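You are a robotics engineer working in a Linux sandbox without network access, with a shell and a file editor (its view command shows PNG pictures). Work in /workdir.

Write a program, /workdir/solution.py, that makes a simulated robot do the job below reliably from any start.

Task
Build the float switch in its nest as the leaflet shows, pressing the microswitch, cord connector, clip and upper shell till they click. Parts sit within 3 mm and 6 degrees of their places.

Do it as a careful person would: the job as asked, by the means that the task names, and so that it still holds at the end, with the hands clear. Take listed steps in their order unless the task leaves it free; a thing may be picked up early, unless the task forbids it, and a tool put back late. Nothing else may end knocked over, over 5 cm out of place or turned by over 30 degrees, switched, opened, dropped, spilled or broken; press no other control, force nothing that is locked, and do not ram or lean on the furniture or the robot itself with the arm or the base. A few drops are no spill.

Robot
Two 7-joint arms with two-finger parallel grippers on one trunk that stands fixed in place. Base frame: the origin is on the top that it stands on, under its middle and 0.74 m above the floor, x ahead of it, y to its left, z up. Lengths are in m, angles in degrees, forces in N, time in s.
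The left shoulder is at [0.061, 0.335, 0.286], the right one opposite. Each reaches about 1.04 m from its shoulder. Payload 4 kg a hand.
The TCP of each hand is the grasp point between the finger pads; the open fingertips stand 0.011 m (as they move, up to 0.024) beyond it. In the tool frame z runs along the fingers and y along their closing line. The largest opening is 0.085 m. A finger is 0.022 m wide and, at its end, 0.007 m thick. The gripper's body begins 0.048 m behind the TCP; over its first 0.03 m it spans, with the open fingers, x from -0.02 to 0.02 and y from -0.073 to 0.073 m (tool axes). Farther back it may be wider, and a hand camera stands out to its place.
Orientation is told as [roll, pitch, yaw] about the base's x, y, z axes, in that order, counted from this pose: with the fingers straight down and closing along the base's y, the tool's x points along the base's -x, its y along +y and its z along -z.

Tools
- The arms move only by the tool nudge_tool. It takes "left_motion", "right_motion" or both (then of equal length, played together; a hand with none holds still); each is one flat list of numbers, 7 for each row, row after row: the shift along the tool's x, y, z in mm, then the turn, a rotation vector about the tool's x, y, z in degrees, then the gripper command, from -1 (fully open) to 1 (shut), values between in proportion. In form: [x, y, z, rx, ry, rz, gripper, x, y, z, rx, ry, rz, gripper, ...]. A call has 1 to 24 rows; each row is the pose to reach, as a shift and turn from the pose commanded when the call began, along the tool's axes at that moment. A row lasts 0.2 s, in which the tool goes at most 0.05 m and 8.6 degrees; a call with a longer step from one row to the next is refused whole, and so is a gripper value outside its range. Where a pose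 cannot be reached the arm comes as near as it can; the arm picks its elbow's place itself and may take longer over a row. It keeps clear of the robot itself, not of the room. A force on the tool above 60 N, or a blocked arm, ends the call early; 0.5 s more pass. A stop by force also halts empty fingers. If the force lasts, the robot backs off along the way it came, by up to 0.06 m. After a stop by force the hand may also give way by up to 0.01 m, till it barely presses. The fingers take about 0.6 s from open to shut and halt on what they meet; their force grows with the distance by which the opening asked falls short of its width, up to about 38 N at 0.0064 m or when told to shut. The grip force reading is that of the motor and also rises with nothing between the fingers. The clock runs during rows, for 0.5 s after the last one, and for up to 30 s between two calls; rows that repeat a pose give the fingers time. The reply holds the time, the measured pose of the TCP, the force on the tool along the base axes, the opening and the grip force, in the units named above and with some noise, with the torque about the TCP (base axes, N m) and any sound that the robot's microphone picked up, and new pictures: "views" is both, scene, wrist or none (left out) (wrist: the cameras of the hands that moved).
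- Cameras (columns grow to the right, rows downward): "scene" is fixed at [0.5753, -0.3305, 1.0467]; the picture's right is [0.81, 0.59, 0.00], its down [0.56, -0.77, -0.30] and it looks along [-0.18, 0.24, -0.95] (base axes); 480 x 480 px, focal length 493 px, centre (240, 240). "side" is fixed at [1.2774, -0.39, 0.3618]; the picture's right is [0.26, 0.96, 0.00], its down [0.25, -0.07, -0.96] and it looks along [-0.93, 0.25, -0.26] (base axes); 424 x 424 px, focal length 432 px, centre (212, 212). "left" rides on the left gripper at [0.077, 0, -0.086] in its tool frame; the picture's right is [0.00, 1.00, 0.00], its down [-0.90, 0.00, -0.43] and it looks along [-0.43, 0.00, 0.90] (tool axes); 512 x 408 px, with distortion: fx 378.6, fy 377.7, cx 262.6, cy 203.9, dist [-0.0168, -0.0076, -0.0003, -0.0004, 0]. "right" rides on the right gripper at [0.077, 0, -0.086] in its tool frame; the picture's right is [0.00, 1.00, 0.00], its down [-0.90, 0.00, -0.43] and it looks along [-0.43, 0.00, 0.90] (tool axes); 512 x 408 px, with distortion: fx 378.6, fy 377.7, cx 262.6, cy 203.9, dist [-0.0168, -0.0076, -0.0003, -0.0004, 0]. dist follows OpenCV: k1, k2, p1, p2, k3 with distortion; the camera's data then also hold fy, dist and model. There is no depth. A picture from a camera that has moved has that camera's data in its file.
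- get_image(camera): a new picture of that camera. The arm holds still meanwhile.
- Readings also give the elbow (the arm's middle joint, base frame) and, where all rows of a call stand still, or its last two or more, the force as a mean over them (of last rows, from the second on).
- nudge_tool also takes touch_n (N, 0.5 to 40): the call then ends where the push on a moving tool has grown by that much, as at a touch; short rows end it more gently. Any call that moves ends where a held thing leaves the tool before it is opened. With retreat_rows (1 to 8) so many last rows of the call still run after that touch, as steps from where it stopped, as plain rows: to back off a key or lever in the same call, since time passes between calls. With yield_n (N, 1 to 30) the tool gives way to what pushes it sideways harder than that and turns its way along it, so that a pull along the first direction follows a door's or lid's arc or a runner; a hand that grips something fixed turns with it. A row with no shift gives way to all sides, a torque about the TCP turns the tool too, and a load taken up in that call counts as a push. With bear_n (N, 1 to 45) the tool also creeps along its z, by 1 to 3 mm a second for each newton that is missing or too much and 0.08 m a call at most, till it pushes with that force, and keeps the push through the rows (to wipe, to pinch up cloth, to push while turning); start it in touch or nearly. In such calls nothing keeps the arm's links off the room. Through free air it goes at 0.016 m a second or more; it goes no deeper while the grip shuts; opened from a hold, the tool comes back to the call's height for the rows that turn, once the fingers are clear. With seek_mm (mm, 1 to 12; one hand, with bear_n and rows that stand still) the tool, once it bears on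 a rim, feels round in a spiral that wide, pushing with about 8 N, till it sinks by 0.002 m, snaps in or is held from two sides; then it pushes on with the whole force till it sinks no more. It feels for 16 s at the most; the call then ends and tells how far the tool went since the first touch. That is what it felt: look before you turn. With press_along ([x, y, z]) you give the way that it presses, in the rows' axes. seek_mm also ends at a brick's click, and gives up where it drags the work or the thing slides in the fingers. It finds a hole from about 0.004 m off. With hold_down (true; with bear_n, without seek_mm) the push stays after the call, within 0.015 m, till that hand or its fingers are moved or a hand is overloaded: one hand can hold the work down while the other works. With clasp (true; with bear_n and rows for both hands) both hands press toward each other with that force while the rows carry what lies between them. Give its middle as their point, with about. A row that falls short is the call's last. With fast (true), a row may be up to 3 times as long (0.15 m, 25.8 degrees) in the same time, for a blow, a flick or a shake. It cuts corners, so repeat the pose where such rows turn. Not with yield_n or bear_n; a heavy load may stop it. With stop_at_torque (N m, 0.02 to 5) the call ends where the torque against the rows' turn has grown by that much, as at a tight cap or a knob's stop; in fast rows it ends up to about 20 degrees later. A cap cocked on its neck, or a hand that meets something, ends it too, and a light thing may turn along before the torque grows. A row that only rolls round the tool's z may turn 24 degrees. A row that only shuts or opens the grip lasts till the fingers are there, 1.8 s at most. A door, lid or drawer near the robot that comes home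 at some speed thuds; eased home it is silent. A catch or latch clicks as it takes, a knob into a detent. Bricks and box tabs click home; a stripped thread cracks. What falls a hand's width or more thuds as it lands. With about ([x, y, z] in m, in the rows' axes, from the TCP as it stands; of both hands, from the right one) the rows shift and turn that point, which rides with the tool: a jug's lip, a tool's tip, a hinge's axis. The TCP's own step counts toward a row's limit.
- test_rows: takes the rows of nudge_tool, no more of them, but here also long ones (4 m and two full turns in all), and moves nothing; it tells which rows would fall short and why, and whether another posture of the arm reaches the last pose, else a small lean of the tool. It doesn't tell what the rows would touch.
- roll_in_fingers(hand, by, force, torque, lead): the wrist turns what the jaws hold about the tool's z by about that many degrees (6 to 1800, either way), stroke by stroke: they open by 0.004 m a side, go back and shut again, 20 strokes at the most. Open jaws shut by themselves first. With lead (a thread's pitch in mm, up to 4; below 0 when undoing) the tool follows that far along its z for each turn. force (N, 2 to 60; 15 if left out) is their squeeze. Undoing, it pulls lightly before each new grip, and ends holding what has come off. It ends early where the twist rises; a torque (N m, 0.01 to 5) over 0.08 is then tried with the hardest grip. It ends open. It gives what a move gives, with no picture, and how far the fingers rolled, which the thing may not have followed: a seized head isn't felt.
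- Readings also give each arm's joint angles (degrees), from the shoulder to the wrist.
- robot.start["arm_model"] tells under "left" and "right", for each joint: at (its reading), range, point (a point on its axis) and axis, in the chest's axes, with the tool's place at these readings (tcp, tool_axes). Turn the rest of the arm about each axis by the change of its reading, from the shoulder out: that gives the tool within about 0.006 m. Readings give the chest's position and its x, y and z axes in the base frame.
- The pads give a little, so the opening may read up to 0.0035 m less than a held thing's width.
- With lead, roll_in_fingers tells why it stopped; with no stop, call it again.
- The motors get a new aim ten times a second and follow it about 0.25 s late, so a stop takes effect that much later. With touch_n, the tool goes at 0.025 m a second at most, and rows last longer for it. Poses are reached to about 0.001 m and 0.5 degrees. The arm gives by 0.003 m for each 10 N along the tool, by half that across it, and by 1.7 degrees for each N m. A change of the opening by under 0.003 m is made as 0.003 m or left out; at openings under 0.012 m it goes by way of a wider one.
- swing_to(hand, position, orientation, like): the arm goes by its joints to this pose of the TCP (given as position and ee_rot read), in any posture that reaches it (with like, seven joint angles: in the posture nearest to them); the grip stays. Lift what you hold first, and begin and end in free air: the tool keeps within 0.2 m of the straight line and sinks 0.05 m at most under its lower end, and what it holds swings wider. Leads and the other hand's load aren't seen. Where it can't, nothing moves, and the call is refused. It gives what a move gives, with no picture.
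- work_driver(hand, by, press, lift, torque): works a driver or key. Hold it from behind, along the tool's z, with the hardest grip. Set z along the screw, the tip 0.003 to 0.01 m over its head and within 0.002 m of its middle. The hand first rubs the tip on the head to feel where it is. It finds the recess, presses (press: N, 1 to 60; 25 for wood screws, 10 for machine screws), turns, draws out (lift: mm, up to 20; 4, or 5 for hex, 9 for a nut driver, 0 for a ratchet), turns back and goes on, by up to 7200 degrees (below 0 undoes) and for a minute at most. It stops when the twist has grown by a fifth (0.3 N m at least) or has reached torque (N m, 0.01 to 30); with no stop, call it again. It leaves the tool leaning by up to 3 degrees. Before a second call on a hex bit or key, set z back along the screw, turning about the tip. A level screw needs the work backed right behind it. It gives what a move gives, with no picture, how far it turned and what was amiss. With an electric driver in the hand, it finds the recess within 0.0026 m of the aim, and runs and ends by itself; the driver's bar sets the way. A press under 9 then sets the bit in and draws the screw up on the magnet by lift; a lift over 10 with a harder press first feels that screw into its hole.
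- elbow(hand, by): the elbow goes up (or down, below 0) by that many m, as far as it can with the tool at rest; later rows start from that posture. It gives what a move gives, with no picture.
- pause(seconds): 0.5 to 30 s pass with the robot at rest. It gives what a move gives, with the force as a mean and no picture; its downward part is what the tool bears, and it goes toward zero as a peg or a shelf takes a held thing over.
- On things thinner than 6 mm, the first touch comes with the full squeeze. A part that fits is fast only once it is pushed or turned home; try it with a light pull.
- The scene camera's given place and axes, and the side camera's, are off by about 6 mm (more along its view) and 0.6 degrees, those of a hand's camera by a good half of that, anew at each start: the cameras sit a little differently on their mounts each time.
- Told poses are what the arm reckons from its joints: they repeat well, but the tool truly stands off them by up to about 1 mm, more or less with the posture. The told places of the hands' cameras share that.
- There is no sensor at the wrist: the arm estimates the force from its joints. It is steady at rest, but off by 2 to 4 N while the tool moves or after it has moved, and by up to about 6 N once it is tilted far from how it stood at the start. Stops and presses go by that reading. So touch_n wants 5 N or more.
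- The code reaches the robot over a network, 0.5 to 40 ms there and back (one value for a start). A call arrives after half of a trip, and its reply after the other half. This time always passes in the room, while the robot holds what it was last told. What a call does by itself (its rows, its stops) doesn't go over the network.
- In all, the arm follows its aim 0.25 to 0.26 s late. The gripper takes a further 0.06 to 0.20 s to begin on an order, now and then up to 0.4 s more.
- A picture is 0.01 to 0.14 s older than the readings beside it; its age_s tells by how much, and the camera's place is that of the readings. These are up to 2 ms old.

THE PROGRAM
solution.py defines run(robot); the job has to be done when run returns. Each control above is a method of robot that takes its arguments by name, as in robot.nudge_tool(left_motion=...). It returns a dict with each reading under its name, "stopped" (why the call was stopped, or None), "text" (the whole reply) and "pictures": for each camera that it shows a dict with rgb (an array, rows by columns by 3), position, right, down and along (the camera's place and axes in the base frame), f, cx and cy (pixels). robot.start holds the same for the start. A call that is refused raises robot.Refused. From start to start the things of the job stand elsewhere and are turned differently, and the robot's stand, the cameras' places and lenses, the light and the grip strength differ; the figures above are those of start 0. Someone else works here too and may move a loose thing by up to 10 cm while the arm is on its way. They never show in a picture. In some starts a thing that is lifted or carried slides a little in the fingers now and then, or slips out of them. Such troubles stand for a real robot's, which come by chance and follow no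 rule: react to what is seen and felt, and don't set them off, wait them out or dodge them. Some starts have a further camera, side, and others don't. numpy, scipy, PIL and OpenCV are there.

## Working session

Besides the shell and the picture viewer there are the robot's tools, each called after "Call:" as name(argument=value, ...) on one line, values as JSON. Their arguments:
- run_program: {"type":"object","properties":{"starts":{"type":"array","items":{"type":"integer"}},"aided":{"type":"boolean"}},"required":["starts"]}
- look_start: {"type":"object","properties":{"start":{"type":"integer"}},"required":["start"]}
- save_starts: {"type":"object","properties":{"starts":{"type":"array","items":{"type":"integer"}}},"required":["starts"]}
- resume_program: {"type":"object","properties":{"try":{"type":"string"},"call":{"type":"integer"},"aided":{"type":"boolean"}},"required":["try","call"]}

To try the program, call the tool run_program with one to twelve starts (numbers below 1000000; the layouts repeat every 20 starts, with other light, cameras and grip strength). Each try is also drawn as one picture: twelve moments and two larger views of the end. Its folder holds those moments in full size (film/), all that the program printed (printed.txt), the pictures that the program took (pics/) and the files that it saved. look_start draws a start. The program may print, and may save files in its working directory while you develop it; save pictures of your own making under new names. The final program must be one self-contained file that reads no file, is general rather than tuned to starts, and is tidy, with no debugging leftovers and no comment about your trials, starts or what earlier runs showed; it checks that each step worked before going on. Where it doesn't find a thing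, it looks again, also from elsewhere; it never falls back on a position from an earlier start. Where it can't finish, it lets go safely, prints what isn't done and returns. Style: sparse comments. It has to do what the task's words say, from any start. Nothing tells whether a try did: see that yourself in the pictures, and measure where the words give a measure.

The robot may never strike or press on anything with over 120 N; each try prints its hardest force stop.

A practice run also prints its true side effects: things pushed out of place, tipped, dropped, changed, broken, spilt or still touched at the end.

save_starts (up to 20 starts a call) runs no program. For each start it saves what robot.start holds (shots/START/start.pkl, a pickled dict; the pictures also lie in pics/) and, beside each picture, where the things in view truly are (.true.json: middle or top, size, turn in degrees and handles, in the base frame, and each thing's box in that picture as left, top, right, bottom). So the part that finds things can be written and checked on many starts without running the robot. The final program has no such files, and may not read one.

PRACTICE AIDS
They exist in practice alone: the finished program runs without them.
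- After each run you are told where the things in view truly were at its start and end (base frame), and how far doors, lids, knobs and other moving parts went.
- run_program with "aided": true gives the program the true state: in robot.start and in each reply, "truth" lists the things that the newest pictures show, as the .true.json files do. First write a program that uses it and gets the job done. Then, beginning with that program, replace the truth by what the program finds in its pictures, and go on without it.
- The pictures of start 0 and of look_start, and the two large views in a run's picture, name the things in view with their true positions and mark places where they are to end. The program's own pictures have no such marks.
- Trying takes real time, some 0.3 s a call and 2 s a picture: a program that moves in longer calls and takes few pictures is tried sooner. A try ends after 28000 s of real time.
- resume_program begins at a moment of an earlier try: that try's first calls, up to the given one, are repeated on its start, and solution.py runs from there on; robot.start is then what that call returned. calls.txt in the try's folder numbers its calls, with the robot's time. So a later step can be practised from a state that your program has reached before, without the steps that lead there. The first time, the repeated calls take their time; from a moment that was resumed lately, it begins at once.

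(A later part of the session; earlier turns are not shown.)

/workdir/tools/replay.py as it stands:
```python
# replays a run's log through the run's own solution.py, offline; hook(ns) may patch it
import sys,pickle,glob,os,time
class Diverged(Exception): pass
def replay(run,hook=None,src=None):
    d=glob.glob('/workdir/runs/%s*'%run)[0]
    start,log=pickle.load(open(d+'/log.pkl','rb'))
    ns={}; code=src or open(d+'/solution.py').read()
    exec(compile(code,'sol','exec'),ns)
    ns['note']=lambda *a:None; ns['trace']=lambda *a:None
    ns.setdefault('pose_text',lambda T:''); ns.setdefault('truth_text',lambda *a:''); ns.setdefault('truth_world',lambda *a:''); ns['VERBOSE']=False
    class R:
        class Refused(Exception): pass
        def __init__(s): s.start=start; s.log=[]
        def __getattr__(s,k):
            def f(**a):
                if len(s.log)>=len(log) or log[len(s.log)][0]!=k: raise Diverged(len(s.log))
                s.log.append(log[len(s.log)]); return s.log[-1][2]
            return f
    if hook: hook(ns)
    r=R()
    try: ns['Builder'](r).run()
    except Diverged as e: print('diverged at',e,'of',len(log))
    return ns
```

```bash
cd /workdir && cat solution.py | tail -80 && cat tools/build.py && cat tools/t_strk2.py
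```

```text
import numpy as np
def run(robot):
    st = {}; rng = np.random.default_rng(1)
    def show():
        st.update({x['name']: x for x in robot.get_image(camera='right').get('truth', []) or []})
        return ' '.join('%s %d,%d' % (n[-4:], *np.round(np.array(st[n]['centre'][:2])*1000)) for n in ('lower shell', 'ball cage', 'striker', 'steel ball') if n in st)
    print('begin', show())
    at = np.zeros(3)
    def go(pts, **k):
        nonlocal at
        r = robot.nudge_tool(right_motion=[float(x) for p in pts for x in (*(np.array(p) - at), 0, 0, 0, 1)], **k)
        at = np.array(pts[-1], float)
        return r
    for dx, dy in [(0,0)]*3+[(-0.5,0)]*3+[(0.5,0)]*3+[(-1,0)]*3+[(1,0)]*3+[(0,0.8)]*2+[(0,-0.8)]*2+[(-1.4,0)]*2+[(1.4,0)]*2:
        go([(dx, dy, 0)] * 2)
        r = go([(dx, dy, z) for z in np.r_[np.linspace(1, 13.3, 14), 13.3]])
        a = show()
        go([(dx, dy, 6), (dx, dy, 0), (dx, dy, 0)])
        print(dx, dy, r['right_position'], r['right_contact_force'], a, '|', show(), 'snap' * ('snap' in r['text']))
import glob,sys,re
src=''.join(open(f).read() for f in sorted(glob.glob('/workdir/src/*.py')))
if 'final' in sys.argv:
    src=''.join(l for l in src.splitlines(True) if not l.rstrip().endswith('# dbg'))
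else:
    src+=open('/workdir/tools/dbg.py').read()
    for f in sys.argv[1:]: src+=open(f).read()
compile(src,'solution.py','exec')
open('/workdir/solution.py','w').write(src); print(len(src.splitlines()),'lines')
import sys,time,glob,os,io,contextlib
sys.path.insert(0,'tools')
from replay import *
import numpy as np, cv2, multiprocessing as mp
def one(run):
    out=[]
    def hook(ns):
        C=ns['Cell']; orig=C.update
        def up(self,view):
            globals().update({k:v for k,v in ns.items() if not k.startswith('__')})
            orig(self,view); s=self.parts[4]; cage=self.parts[3]
            if s in self.built and len(self.built)<8:
                load=view.arm.load; hand=[load.part.model.faces(view.tool@load.pose)] if load else []
                T,share=best_of(fit([view],s.model,self.home(s)@shift(dx*MM),(1,0.7,0.2,0.1,0.1,1),others=self.covers(s)+hand) for dx in (0,-1.5,-3,1))
                if len(Edges(view,s.model,T,0,self.covers(s)+hand).uv)>12:
                    out.append('%d%s %.1f/%.1f(%.0f)'%(len(self.built),'L' if load else 'f',apply(inv(self.home(s)),T[:3,3])[0]/MM,apply(inv(self.home(cage)),cage.pose[:3,3])[0]/MM,share*10))
        C.update=up
    with contextlib.redirect_stdout(io.StringIO()): replay(run,hook)
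    return run+' '+'  '.join(out)
runs=[d.split('/')[-1] for a in sys.argv[1:] for d in sorted(glob.glob('/workdir/runs/%s*'%a))]
cv2.setNumThreads(1)
with mp.Pool(2) as p:
    for r in p.imap(one,runs): print(r,flush=True)
```

```bash
cd /workdir && cat src/10_head.py src/25_parts.py src/40_arm.py
```

```text
"""Builds the float switch in its nest, in the leaflet's order.

Parts are found by colour, measured by fitting edge models to the hand cameras'
pictures, measured again in the fingers, set in and, where they snap, pressed
till the microphone reports the click.
"""
import collections
import contextlib
import copy
import functools
import itertools
import math

import cv2
import numpy as np
from numpy.linalg import inv
from scipy import ndimage
from scipy.spatial import ConvexHull
from scipy.spatial.transform import Rotation

MM = 0.001
UP = np.array([0.0, 0.0, 1.0])


class Trouble(Exception):
    """A step went wrong in a way that another attempt may mend."""


# ---------------------------------------------------------------- geometry

def frame(R=np.eye(3), p=(0, 0, 0)):
    T = np.eye(4)
    T[:3, :3], T[:3, 3] = R, p
    return T


def shift(x=0.0, y=0.0, z=0.0):
    return frame(p=(x, y, z))


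def turn(x=0.0, y=0.0, z=0.0):
    return frame(Rotation.from_euler('xyz', [x, y, z], degrees=True).as_matrix())


def apply(T, pts):
    return np.asarray(pts) @ T[:3, :3].T + T[:3, 3]


def twist(v):
    return frame(Rotation.from_rotvec(v[3:]).as_matrix(), v[:3])


def rotvec(T):
    return Rotation.from_matrix(T[:3, :3]).as_rotvec(degrees=True)


def heading(T):
    return math.degrees(math.atan2(T[1, 0], T[0, 0]))


def lean(T):
    return math.degrees(math.acos(np.clip(T[2, 2], -1, 1)))


def angle(A, B):
    return np.linalg.norm(rotvec(inv(A) @ B))


def upright(T, z=0.0):
    return shift(T[0, 3], T[1, 3], z) @ turn(z=heading(T))


def wrap(a):
    return (a + 180) % 360 - 180


def unit(v):
    return v / np.maximum(np.linalg.norm(v, axis=-1, keepdims=True), 1e-12)


DOWN = frame(np.diag([-1.0, 1.0, -1.0]))

# ---------------------------------------------------------------- the job's things (mm)
# Each stands on z = 0 with +x toward the cord's end of the float.

SHELL = (-24.85, 26.35, 32.95, 17.9)
SIDES = (-1, 1)
REVERSIBLE = ('microswitch', 'cord connector', 'striker')


def nest_solids():
    return [box(-79.6, 89.6, -49.7, 49.7, 0.2, 7.2), box(58, 70.7, -7.7, 7.7, 7.8, 13.5),
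            wall(SHELL, [(0.7, 7.8), (6.15, 7.8), (6.15, 12.7), (2.15, 12.7), (0.7, 10.8)])]


def lower_shell_solids():
    solids = [wall(SHELL, [(-3, 0), (0, 0), (0, 13.8), (-3, 13.8)], notch=5),
              loft([level(egg(SHELL, -0.5), 0.1), level(egg(SHELL, -0.5), 3.9)]),
              box(15.2, 31, -12.85, 12.85, 3.9, 9.9), box(-44.4, -41.3, -8, 8, 3.9, 8.9)]
    for s in SIDES:
        solids += [box(-32.9, -6.9, s * 14, s * 17, 3.9, 8.9), box(5.7, 8.6, s * 5, s * 13, 3.9, 8.9),
                   loft([level(circle(26, s * 9.5, r, 12), z) for r, z in ((1.35, 9.9), (1.35, 15.3), (0.5, 17))])]
    return solids


def switch_solids():
    solids = [box(-7.85, 7.85, -13.85, 13.85, 0, 10.3), box(-10.4, -7.85, -2.9, 2.9, 2.7, 7.4)]
    for s in SIDES:
        solids += [box(7.85, 12, s * 2.7, s * 7.3, 4, 4.8),
                   loft([level(circle(3, s * 9.45, 1.95, 10), z) for z in (-0.02, 10.32)])]
    return solids


def connector_solids():
    sockets = [loft([np.insert(circle(s * 3.5, 8, 2.5, 10), 0, x, axis=1) for x in (14.5, 15.45)]) for s in SIDES]
    return [rounded_box(-2.55, 15, -7.9, 7.9, 0, 16, 1.8), box(-11.85, -2.6, -4.2, 4.2, 0, 16),
            box(-13.9, -11.85, -6.35, 6.35, 0, 16)] + sockets


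def cage_solids():
    def flared(outline):
        return loft([level(outline(flare), z) for flare, z in ((0, 2.3), (0, 14.3), (1.1, 16))])
    solids = [box(-23, 23, -13.5, 13.5, 0, 2.3), flared(lambda f: oblong(-23, -19.5 - f, -11.1, 11.1))]
    for s in SIDES:
        solids += [flared(lambda f: oblong(-23, 23, *sorted((s * (10 + f), s * 13.5)))),
                   flared(lambda f: oblong(19.4, 23, *sorted((s * (3.6 + f), s * 10))))]
    return solids


def striker_solids():
    return [box(-7.35, -2.55, -9.1, 9.1, 0.2, 19.7), box(-2.55, 7.8, -2.95, 2.95, 0.2, 19.7)]


def clip_solids():
    solids = [box(-22.9, 22.9, -13.35, 13.35, 13.1, 15.6)]
    for s in SIDES:
        solids += [box(-12, 12, s * 13.9, s * 16.7, 0, 16), box(-22.9, 22.9, s * 10.4, s * 13.35, 4.5, 13.1),
                   box(23.35, 26, s * 4.4, s * 10, 0, 16), box(-26, -23.35, s * 4.4, s * 10, 0, 16)]
    return solids


def upper_shell_solids():
    shape = (-24.9, 28.95, 32.8, 20.4)
    dome = [level(egg(shape, 7.8 * (math.cos(a) - 1)), 20 + 8.7 * math.sin(a)) for a in np.radians(range(0, 91, 15))]
    rim = [(-5.4, 4.2), (-1.4, 4.2), (-1.4, 0), (0, 0), (0, 13), (-5.4, 13)]
    return [wall(shape, rim, notch=4.9), loft([level(egg(shape), 13)] + dome)]


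class Part:
    """A part: how it looks, how it is held and where it belongs.

    place is its x and z in the lower shell, grip the x of the fingertips and their usual and greatest height,
    colour its mean over a disc of radius core, press the x at which a part that snaps is pushed home,
    entry how far along x from its place it has the most room on the way down.
    """

    def __init__(self, name, model, place, grip, width, colour, core, press=None, entry=0, turns=(0,)):
        self.name, self.model, self.turns = name, model, turns
        self.place = shift(place[0] * MM, 0, place[1] * MM)
        self.grip_x, self.grip_z, self.grip_limit = np.multiply(grip, MM)
        self.width, self.core, self.entry, self.colour = width * MM, core * MM, entry * MM, np.array(colour)
        self.press = None if press is None else np.array([press * MM, 0, model.high[2]])
        self.radius = np.linalg.norm(model.vertices[:, :2], axis=1).max()
        self.round = isinstance(model, MirrorBall)
        self.least = 0.18 if self.round else 0.4
        self.flip = shift(z=model.low[2] + model.high[2]) @ turn(x=180) if name in REVERSIBLE else None
        self.half_turn = shift(*model.middle) @ turn(z=180) @ shift(*-model.middle)
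        self.printed, self.small = name == 'microswitch', self.radius < 0.035 and not self.round
        self.pose, self.spot, self.top = None, None, UP
        self.loose, self.astray, self.misses, self.steps = press is not None, False, 0, 0

    def lose(self, spot):
        """From now on the part may lie anyhow, somewhere near a spot."""
        self.pose, self.spot, self.top, self.astray = None, spot * [1, 1, 0], UP, True

    def lies(self):
        """All the ways in which it can rest on the bench, with its middle over the origin."""
        return [np.eye(4)] if self.round else [turn(z=yaw) @ T for T in self.model.lies for yaw in range(0, 360, 12)]

    def distinct(self, hits, most, apart):
        """The poses of the first hits that differ from each other by some degrees or stand elsewhere."""
        kept, middle = [], np.r_[self.model.middle, 1]
        for _, T in hits[:400]:
            twins = [T] if self.flip is None else [T, T @ self.flip]
            if len(kept) < most and all(min(angle(twin, S) for twin in twins) > apart
                                        or np.linalg.norm((T - S) @ middle) > 0.008 for S in kept):
                kept.append(T)
        return kept

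    def mismatch(self, colour, in_nest=False):
        """How far a colour is from its own; in the nest the light is dimmer and bluer."""
        strength, off = np.linalg.norm(self.colour[1:]), colour - self.colour
        slack = np.array([0.09 + 0.25 * strength, 0.015 + 0.22 * strength, 0.015 + 0.22 * strength])
        return (((off - in_nest * np.clip(off, [-0.5, 0, 0], [0, 0, 0.06])) / slack) ** 2).sum(-1)


def leaflet_parts():
    """The parts in the leaflet's order."""
    return [
        Part('lower shell', Model(lower_shell_solids()), place=(0, 0),
             grip=(-24, 6.5, 10), width=52, colour=(-0.3, -0.5, 0.66), core=17),
        Part('microswitch', Model(switch_solids()), place=(23, 10), press=1,
             grip=(0, 5, 6.5), width=28, colour=(-0.42, 0.11, 0.07), core=9),
        Part('cord connector', Model(connector_solids()), place=(56.3, 6), press=-6, entry=-0.8,
             grip=(8.5, 4, 11), width=16, colour=(-0.18, 0.05, 0.12), core=7),
        Part('ball cage', Model(cage_solids()), place=(-17.8, 4.2),
             grip=(0, 10.8, 12), width=27, colour=(0.2, 0.08, 0.04), core=14),
        Part('striker', Model(striker_solids()), place=(3.8, 6.6), entry=-1.3,
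             grip=(-5, 14.5, 15.5), width=18, colour=(-0.25, -0.6, -0.32), core=5),
        Part('steel ball', MirrorBall(9.5), place=(-21, 6.6), turns=range(0, 180, 20),
             grip=(0, 7, 8.3), width=19, colour=(0.25, 0.07, 0.08), core=5),
        Part('clip', Model(clip_solids()), place=(-17.8, 16), press=0, turns=(0, 180),
             grip=(0, 5, 11), width=33, colour=(0.1, 0.27, -1.15), core=12),
        Part('upper shell', Model(upper_shell_solids(), seam=13), place=(0, 9.5), press=0, entry=0.6,
             grip=(-24, 6, 15), width=57, colour=(-0.05, 1.0, 0.03), core=17)]


# ---------------------------------------------------------------- the gripper (mm, tool frame)

CAMERA = shift(0.0768, 0, -0.0861) @ turn(y=-25.49) @ turn(z=90)


def tip_reach(width):
    """How far the fingertips stand beyond the TCP at an opening (m)."""
    return math.sqrt(0.05715 ** 2 - (width / 2 - 0.0056) ** 2) - 0.03255


def pad_model(width):
    half, tip = width / 2 / MM, tip_reach(width) / MM
    a = np.radians(range(0, 91, 30))
    side = np.vstack([[(11, tip - 37.5)], np.c_[6 + 5 * np.cos(a), tip - 5 + 5 * np.sin(a)]])
    outline = np.vstack([side, side[::-1] * [-1, 1]])
    return Model([loft([np.insert(outline, 1, y, axis=1) for y in sorted((s * (half + y0), s * (half + y1)))[::-1]])
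                  for s in SIDES for y0, y1 in ((0, 1.55), (1.55, 6.6))])


def finger_model(width):
    """Blocks that cover the fingers, to tell what they hide."""
    half, tip = width / 2 / MM, tip_reach(width) / MM
    return Model([box(-x, x, s * half, s * (half + y), tip - z0, tip - z1) for s in SIDES
                  for x, y, z0, z1 in ((11, 6.6, 38, 0), (8, 15, 45, 6), (14, 42, 75, 39))])


def finger_points(width):
    """Points on the leading faces of the fingers."""
    half, tip = width / 2, tip_reach(width)
    return np.array([(x * MM, s * (half + y * MM), tip - z * MM) for s in SIDES
                     for xs, ys, z in ((11, (0, 6.6), 0), (8, (11, 15), 7), (14, (20, 31, 42), 39))
                     for x in np.linspace(-xs, xs, 5) for y in ys])


# ---------------------------------------------------------------- arms

def hand_spheres(opening):
    """Spheres (x, y, z, radius in the tool frame) that cover the gripper and its cameras."""
    half = opening / 2
    rows = [(0, 0, -0.125, 0.045), (0, 0, -0.08, 0.043), (0.077, 0, -0.092, 0.028), (0.05, 0, -0.12, 0.025),
            (0.05, 0.025, -0.165, 0.032), (0.05, -0.025, -0.165, 0.032), (-0.05, 0, -0.11, 0.028)]
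    for s in (-1, 1):
        rows += [(0, s * (half + 0.005), 0.005, 0.013), (0, s * (half + 0.012), -0.02, 0.017),
                 (0, s * (half * 0.5 + 0.033), -0.055, 0.022)]
    return np.array(rows)


HAND_POINTS = np.vstack([sphere[:3] + sphere[3] * unit(np.array(list(itertools.product((-1, 0, 1), repeat=3))))
                         for sphere in hand_spheres(0)[:7]])
MAST = np.array([(0, 0, 0.03, 0.06), (0.055, 0, 0.09, 0.04), (-0.08, 0, 0.1, 0.05)]
                + [(-0.005 - 0.2 * z, 0, z, 0.035) for z in np.arange(0.1, 0.7, 0.04)])
HEAD = np.array([(-0.1, 0, 0.72, 0.11)])
MARGIN = 0.008


def gap(a, b):
    """Least distance between two sets of spheres."""
    return (np.linalg.norm(a[:, None, :3] - b[None, :, :3], axis=2) - a[:, None, 3] - b[None, :, 3]).min()


class Chain:
    """Kinematics of one arm in the base frame."""

    def __init__(self, start, side):
        m = start['arm_model'][side]
        chest = frame(np.array(start['chest axes'], float).T, start['chest position'])
        self.mirror = 1 if side == 'right' else -1
        self.at = np.array(m['at'], float)
        self.low, self.high = np.array(m['range'], float).T
        self.point = apply(chest, m['point'])
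        self.axis = unit(np.array(m['axis'], float) @ chest[:3, :3].T)
        self.tool = chest @ frame(Rotation.from_matrix(np.array(m['tool_axes']).T).as_matrix(), m['tcp'])
        self.K = np.array([np.cross(np.eye(3), a) for a in self.axis])
        self.K2 = self.K @ self.K
        self.foot = self.point[0, :2]

    def forward(self, q):
        a = np.radians(q - self.at)[:, None, None]
        steps = np.eye(3) + np.sin(a) * self.K + (1 - np.cos(a)) * self.K2
        R, t = np.eye(3), np.zeros(3)
        pts, axes = np.empty((7, 3)), np.empty((7, 3))
        for i in range(7):
            pts[i], axes[i] = R @ self.point[i] + t, R @ self.axis[i]
            R = R @ steps[i]
            t = pts[i] - R @ self.point[i]
        return frame(R, t) @ self.tool, pts, axes

    def solve(self, T, swivel=0.0, seed=None):
        """Elbow-up joint angles for a tool pose, with the third joint at swivel; None if out of reach."""
        wrist = T[:3, 3] - 0.3095 * T[:3, 2]
        out = wrist - [*self.foot, self.point[1, 2]]
        span = np.linalg.norm(out)
        if not 0.247 < span < 0.728:
            return None
        if seed is None:
            j1 = self.mirror * math.degrees(math.atan2(out[1], out[0]))
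            j4 = 180 - math.degrees(math.acos((0.2758 - span ** 2) / 0.2645))
            j2 = math.degrees(math.acos(out[2] / span) - math.acos((0.0783 + span ** 2) / (0.8416 * span)))
            j7 = wrap(self.mirror * heading(T) - j1)
            seed = [j1, j2, 0, j4, 0, 180 - j2 - j4, j7]
        q = np.array(seed, float)
        free = np.arange(7) != 2
        for _ in range(60):
            q[2] += np.clip(swivel - q[2], -10, 10)
            now, pts, axes = self.forward(q)
            e = np.r_[T[:3, 3] - now[:3, 3], 0.3 * np.radians(rotvec(T @ inv(now)))]
            if np.linalg.norm(e) < 1e-4 and q[2] == swivel:
                q[6] = wrap(q[6])
                return q if self.within(q) else None
            J = np.vstack([np.cross(axes, now[:3, 3] - pts).T, 0.3 * axes.T])[:, free]
            dq = J.T @ np.linalg.solve(J @ J.T + 2e-5 * np.eye(6), e)
            q[free] += np.degrees(dq * min(1, 0.3 / np.abs(dq).max()))
        return None

    def within(self, q):
        """Whether a posture keeps off the joints' limits and off a straight wrist, where the elbow swings about."""
        margin = np.array([5, 5, 5, 1, 5, 3, 8])
        return bool(np.all(q > self.low + margin) and np.all(q < self.high - margin) and q[5] > 15)

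    def spheres(self, q, opening=0.085):
        """Spheres over the base, the links and the hand, and the tool's pose."""
        T, pts, _ = self.forward(q)
        base = np.array([(*self.foot, z, 0.055) for z in np.arange(0.03, 0.32, 0.045)])
        links = [np.c_[np.linspace(pts[a], pts[b], n)[1:], np.full(n - 1, r)]
                 for a, b, n, r in ((1, 3, 9, 0.058), (3, 5, 8, 0.053), (5, 6, 5, 0.046))]
        hand = hand_spheres(opening)
        hand[:, :3] = apply(T, hand[:, :3])
        return base, np.vstack(links), hand, T


class Arm:
    """One arm: its readings, its camera, straight moves of the tool and planned swings."""

    def __init__(self, cell, side):
        self.cell, self.side = cell, side
        self.chain = Chain(cell.robot.start, side)
        self.command, self.load = -1.0, None
        self.mount, self.calibrated = np.eye(4), False
        self.offset, self.stray, self.gaps = np.zeros(3), np.eye(4), []
        self.aim = self.pose
        self.register(cell.robot.start['pictures'][side])

    def read(self, key):
        return np.array(self.cell.last[f'{self.side}_{key}'], float)

    @property
    def pose(self):
        return shift(*self.read('position') - self.offset) @ turn(*self.read('ee_rot')) @ DOWN

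    @property
    def joints(self):
        return self.read('joint angles')

    @property
    def width(self):
        return float(self.read('width'))

    @property
    def other(self):
        return next(a for a in self.cell.arms if a is not self)

    def register(self, picture):
        """Splits what the told TCP and the told camera disagree by into an offset in the room and one on the hand."""
        tool = told_pose(picture) @ inv(CAMERA)
        self.gaps.append(np.c_[np.eye(3), tool[:3, :3], self.read('position') - tool[:3, 3]])
        # While the hand points down, the two can't be told apart in height; the one in the room is small.
        height = np.clip(np.array(self.gaps)[:, 2, 6].mean(), -0.0003, 0.0012)
        prior = np.diag([0.15, 0.15, 10, 0.3, 0.3, 0.1]) @ np.c_[np.eye(6), [0, 0, height, 0, 0, 0]]
        rows = np.vstack([prior, *self.gaps])
        offset, on_hand = np.split(np.linalg.lstsq(rows[:, :6], rows[:, 6], rcond=None)[0], 2)
        self.aim = shift(*self.offset - offset) @ self.aim
        self.offset, self.stray = offset, inv(CAMERA) @ shift(*on_hand) @ CAMERA

    def look(self):
        picture = self.cell.robot.get_image(camera=self.side)['pictures'][self.side]
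        self.register(picture)
        return View(picture, self)

    def calibrate(self):
        """Finds how the camera sits on the hand from its pictures of the finger pads."""
        found = []
        for width in (0.07, 0.055, 0.04, 0.025, 0.06, 0.045, 0.03):
            self.open(width)
            view, pads = self.look(), pad_model(self.width)
            view.fingers = view.fingers[:0]
            hits = matches(view, pads, [view.tool @ shift(z=z * MM) for z in range(-27, 28, 3)], 0.016, level=False)
            T, share = best_of(fit([view], pads, T, (5, 5, 5, 0.35, 0.35, 0.35), view.tool,
                                   spreads=(4, 3, 2, 1.3, 1, 0.8, 0.8)) for _, T in ranked(hits)[:3])
            mount = inv(CAMERA) @ inv(T) @ view.pose
            note('mount', self.side, mount[:3, 3] / MM, rotvec(mount), share)  # dbg
            if share > 0.45:
                found.append(np.r_[mount[:3, 3], np.radians(rotvec(mount))])
            if len(found) == 4:
                self.mount, self.calibrated = twist(np.median(found, axis=0)), True
                return
        raise Trouble(f'the {self.side} camera does not show its fingers')

    def check(self):
        stopped = self.cell.last['stopped']
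        halted = stopped and 'as was asked' not in stopped
        if halted:
            self.aim = self.pose
        if self.load and self.width < max(self.load.width - 0.005, 0.002):
            part, self.load = self.load.part, None
            part.lose(apply(self.pose, (0, 0, 0.02)))
            raise Trouble(f'the {part.name} slipped out of the fingers')
        if halted:
            raise Trouble(stopped)

    def arrive(self):
        """In free air the commanded pose, which rows count from, is near the measured one."""
        off = inv(self.aim) @ self.pose
        if np.linalg.norm(off[:3, 3]) > 0.0018 or np.linalg.norm(rotvec(off)) > 0.9:
            note('NOTE resync', pose_text(off))  # dbg
            self.aim = self.pose

    def rows(self, poses, **options):
        """Plays poses of the tool; tells whether it ran to the end rather than stopping at a touch."""
        steps = [inv(self.aim) @ T for T in poses]
        flat = [float(v) for D in steps for v in (*D[:3, 3] / MM, *rotvec(D), self.command)]
        stopped = self.cell.call('nudge_tool', **{f'{self.side}_motion': flat}, **options)['stopped']
        passed = [self.aim] + self.through(poses, 0.0001) if stopped else poses[-1:]
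        here = self.pose[:3, 3]
        self.aim = min(passed, key=lambda T: np.linalg.norm(T[:3, 3] - here))
        self.check()
        return not stopped

    def through(self, poses, pace):
        """Poses at most a pace apart that lead from the commanded one through some others."""
        steps = []
        for a, b in zip([self.aim, *poses], poses):
            D = inv(a) @ b
            v = np.r_[D[:3, 3], np.radians(rotvec(D))]
            n = max(1, math.ceil(np.linalg.norm(v[:3]) / pace), math.ceil(np.linalg.norm(v[3:]) / 0.1))
            steps += [a @ twist(v * i / n) for i in range(1, n + 1)]
        return steps

    def play(self, poses, pace, **options):
        steps = self.through(poses, pace) + [poses[-1]]
        return all(self.rows(steps[i:i + 24], **options) for i in range(0, len(steps), 24))

    def rise(self, by, pace=0.02):
        self.play([shift(z=by) @ self.aim], pace)
        self.arrive()

    def rise_clear(self):
        """Takes the fingers and what they hold above everything on the bench."""
        pts = [finger_points(self.width)]
        if self.load:
            pts.append(apply(self.load.pose, self.load.part.model.vertices))
        short = self.cell.headroom() - apply(self.pose, np.vstack(pts))[:, 2].min()
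        if short > 0.004:
            self.rise(short)

    def approach(self, T):
        """Goes to a pose through what should be free air."""
        if not self.play([T], 0.005, touch_n=9):
            raise Trouble(f'the {self.side} hand met something on its way')
        self.arrive()

    def feel(self, *poses):
        """Goes slowly through some poses and stops at a touch; tells whether it got to the end."""
        return self.play(poses, 0.001, touch_n=7)

    def open(self, width):
        self.command, self.load = float(np.clip(1 - width / 0.0425, -1, 1)), None
        self.rows([self.aim] * 2)

    def clearance(self, q, opening=0.085, others=None):
        """Least distance of the arm in a posture from the room, the mast and the other arm."""
        base, links, hand, _ = self.chain.spheres(q, opening)
        body = np.vstack([links, hand])
        others = self.other.joints if others is None else others
        fixed = np.vstack([MAST, HEAD, *self.other.chain.spheres(others)[:3]])
        return min(gap(body, fixed), gap(hand, base), self.cell.room_gap(body))

    def path_clear(self, a, b, floor, opening, need):
        n = max(2, int(np.abs(b - a)[:6].max() / 3), int(abs(b[6] - a[6]) / 12))
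        for q in np.linspace(a, b, n + 1)[1:]:
            if self.chain.forward(q)[0][2, 3] < floor or self.clearance(q, opening) < need:
                return False
        return True

    def level_path(self, a, b):
        """Postures between two others that keep the tool's height as on a straight line."""
        za, zb = (self.chain.forward(q)[0][2, 3] for q in (a, b))
        mid = (a + b) / 2
        T = self.chain.forward(mid)[0]
        sag = T[2, 3] - (za + zb) / 2
        if abs(sag) < 0.006 + 0.15 * abs(za - zb) or max(abs(a[2]), abs(b[2])) > 50:
            return [b]
        q = self.chain.solve(shift(z=-sag) @ T, mid[2], mid)
        return [b] if q is None else self.level_path(a, q) + self.level_path(q, b)

    def route(self, goal, opening):
        start = self.joints
        ends = [self.chain.forward(q)[0] for q in (start, goal)]
        floor = min(T[2, 3] for T in ends) - 0.012
        need = min(0.012, self.clearance(start, opening) - 0.003, self.clearance(goal, opening) - 0.003)

        def through(vias):
            path = [start]
            for q in [*vias, goal]:
                path += self.level_path(path[-1], q)
            ok = all(self.path_clear(a, b, floor, opening, need) for a, b in zip(path, path[1:]))
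            return path[1:] if ok else None

        path = through([])
        if path:
            return path
        rng = np.random.default_rng(0)
        for trial in range(400):
            spread = 0.04 + trial * 0.0008
            vias = []
            for share in ([rng.uniform(0.2, 0.8)] if trial % 3 == 0 else [rng.uniform(0, 0.3), rng.uniform(0.7, 1)]):
                q = start + share * (goal - start)
                p = self.chain.forward(q)[0][:3, 3] + rng.normal(size=3) * spread * [1, 1, 0]
                p[2] = max(p[2], floor + 0.012) + max(0, rng.normal() * (spread - 0.06))
                via = self.chain.solve(shift(*p) @ DOWN @ turn(z=180), float(np.clip(q[2], -40, 40)))
                if via is None:
                    via = self.chain.solve(shift(*p) @ DOWN @ turn(z=90), float(np.clip(q[2], -40, 40)))
                if via is not None:
                    via[6] = (start[6] if share < 0.3 else goal[6]) if len(vias) or share < 0.3 else q[6]
                    vias.append(via)
            if vias and all(self.clearance(q, opening) > need for q in vias):
                path = through(vias)
                if path:
                    return path
        raise Trouble(f'no free way for the {self.side} arm')

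    def swing(self, q, splits=2):
        """Goes to a posture by the joints; where that is refused, in two halves."""
        T = self.chain.forward(q)[0]
        rpy = Rotation.from_matrix((T @ DOWN)[:3, :3]).as_euler('xyz', degrees=True)
        try:
            self.cell.call('swing_to', hand=self.side, position=(T[:3, 3] + self.offset).tolist(),
                           orientation=rpy.tolist(), like=q.tolist())
        except self.cell.robot.Refused:
            if not splits:
                raise
            self.swing((self.joints + q) / 2, splits - 1)
            return self.swing(q, splits - 1)
        self.aim = T
        self.arrive()
        self.check()

    def posture(self, poses, opening, margin, others):
        """Joint angles for the first pose, with an elbow that suits all of the poses, and a cost."""
        cost = None
        for swivel in (0, 20, -20, 40, -40):
            qs = []
            for T in poses:
                q = self.chain.solve(T, swivel, qs[-1] if qs else None)
                if q is None or (qs and abs(q[6] - qs[-1][6]) > 90):
                    break
                qs.append(q)
            else:
                room = min(self.clearance(q, opening, others) for q in qs)
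                if room > margin:
                    return qs[0], abs(swivel) / 40 + max(0, 0.04 - room) / 0.02
                cost = math.inf
        return None, cost

    def rests(self):
        """Folded postures that hold the hand high."""
        turns = (30, 60, 5) if self.side == 'left' else (-55, -20, 10)
        return [np.array([j1, -6, 0, 66, 0, 108, np.clip(self.joints[6], -150, 150)]) for j1 in turns]

    def go(self, goal):
        if np.abs(goal - self.joints).max() > 1.5:
            self.rise_clear()
            for q in self.route(goal, max(self.width, 0.03)):
                self.swing(q)

    def park(self):
        if self.pose[2, 3] < 0.5:
            self.go(next((q for q in self.rests() if self.clearance(q) > 0.02), self.rests()[0]))
```

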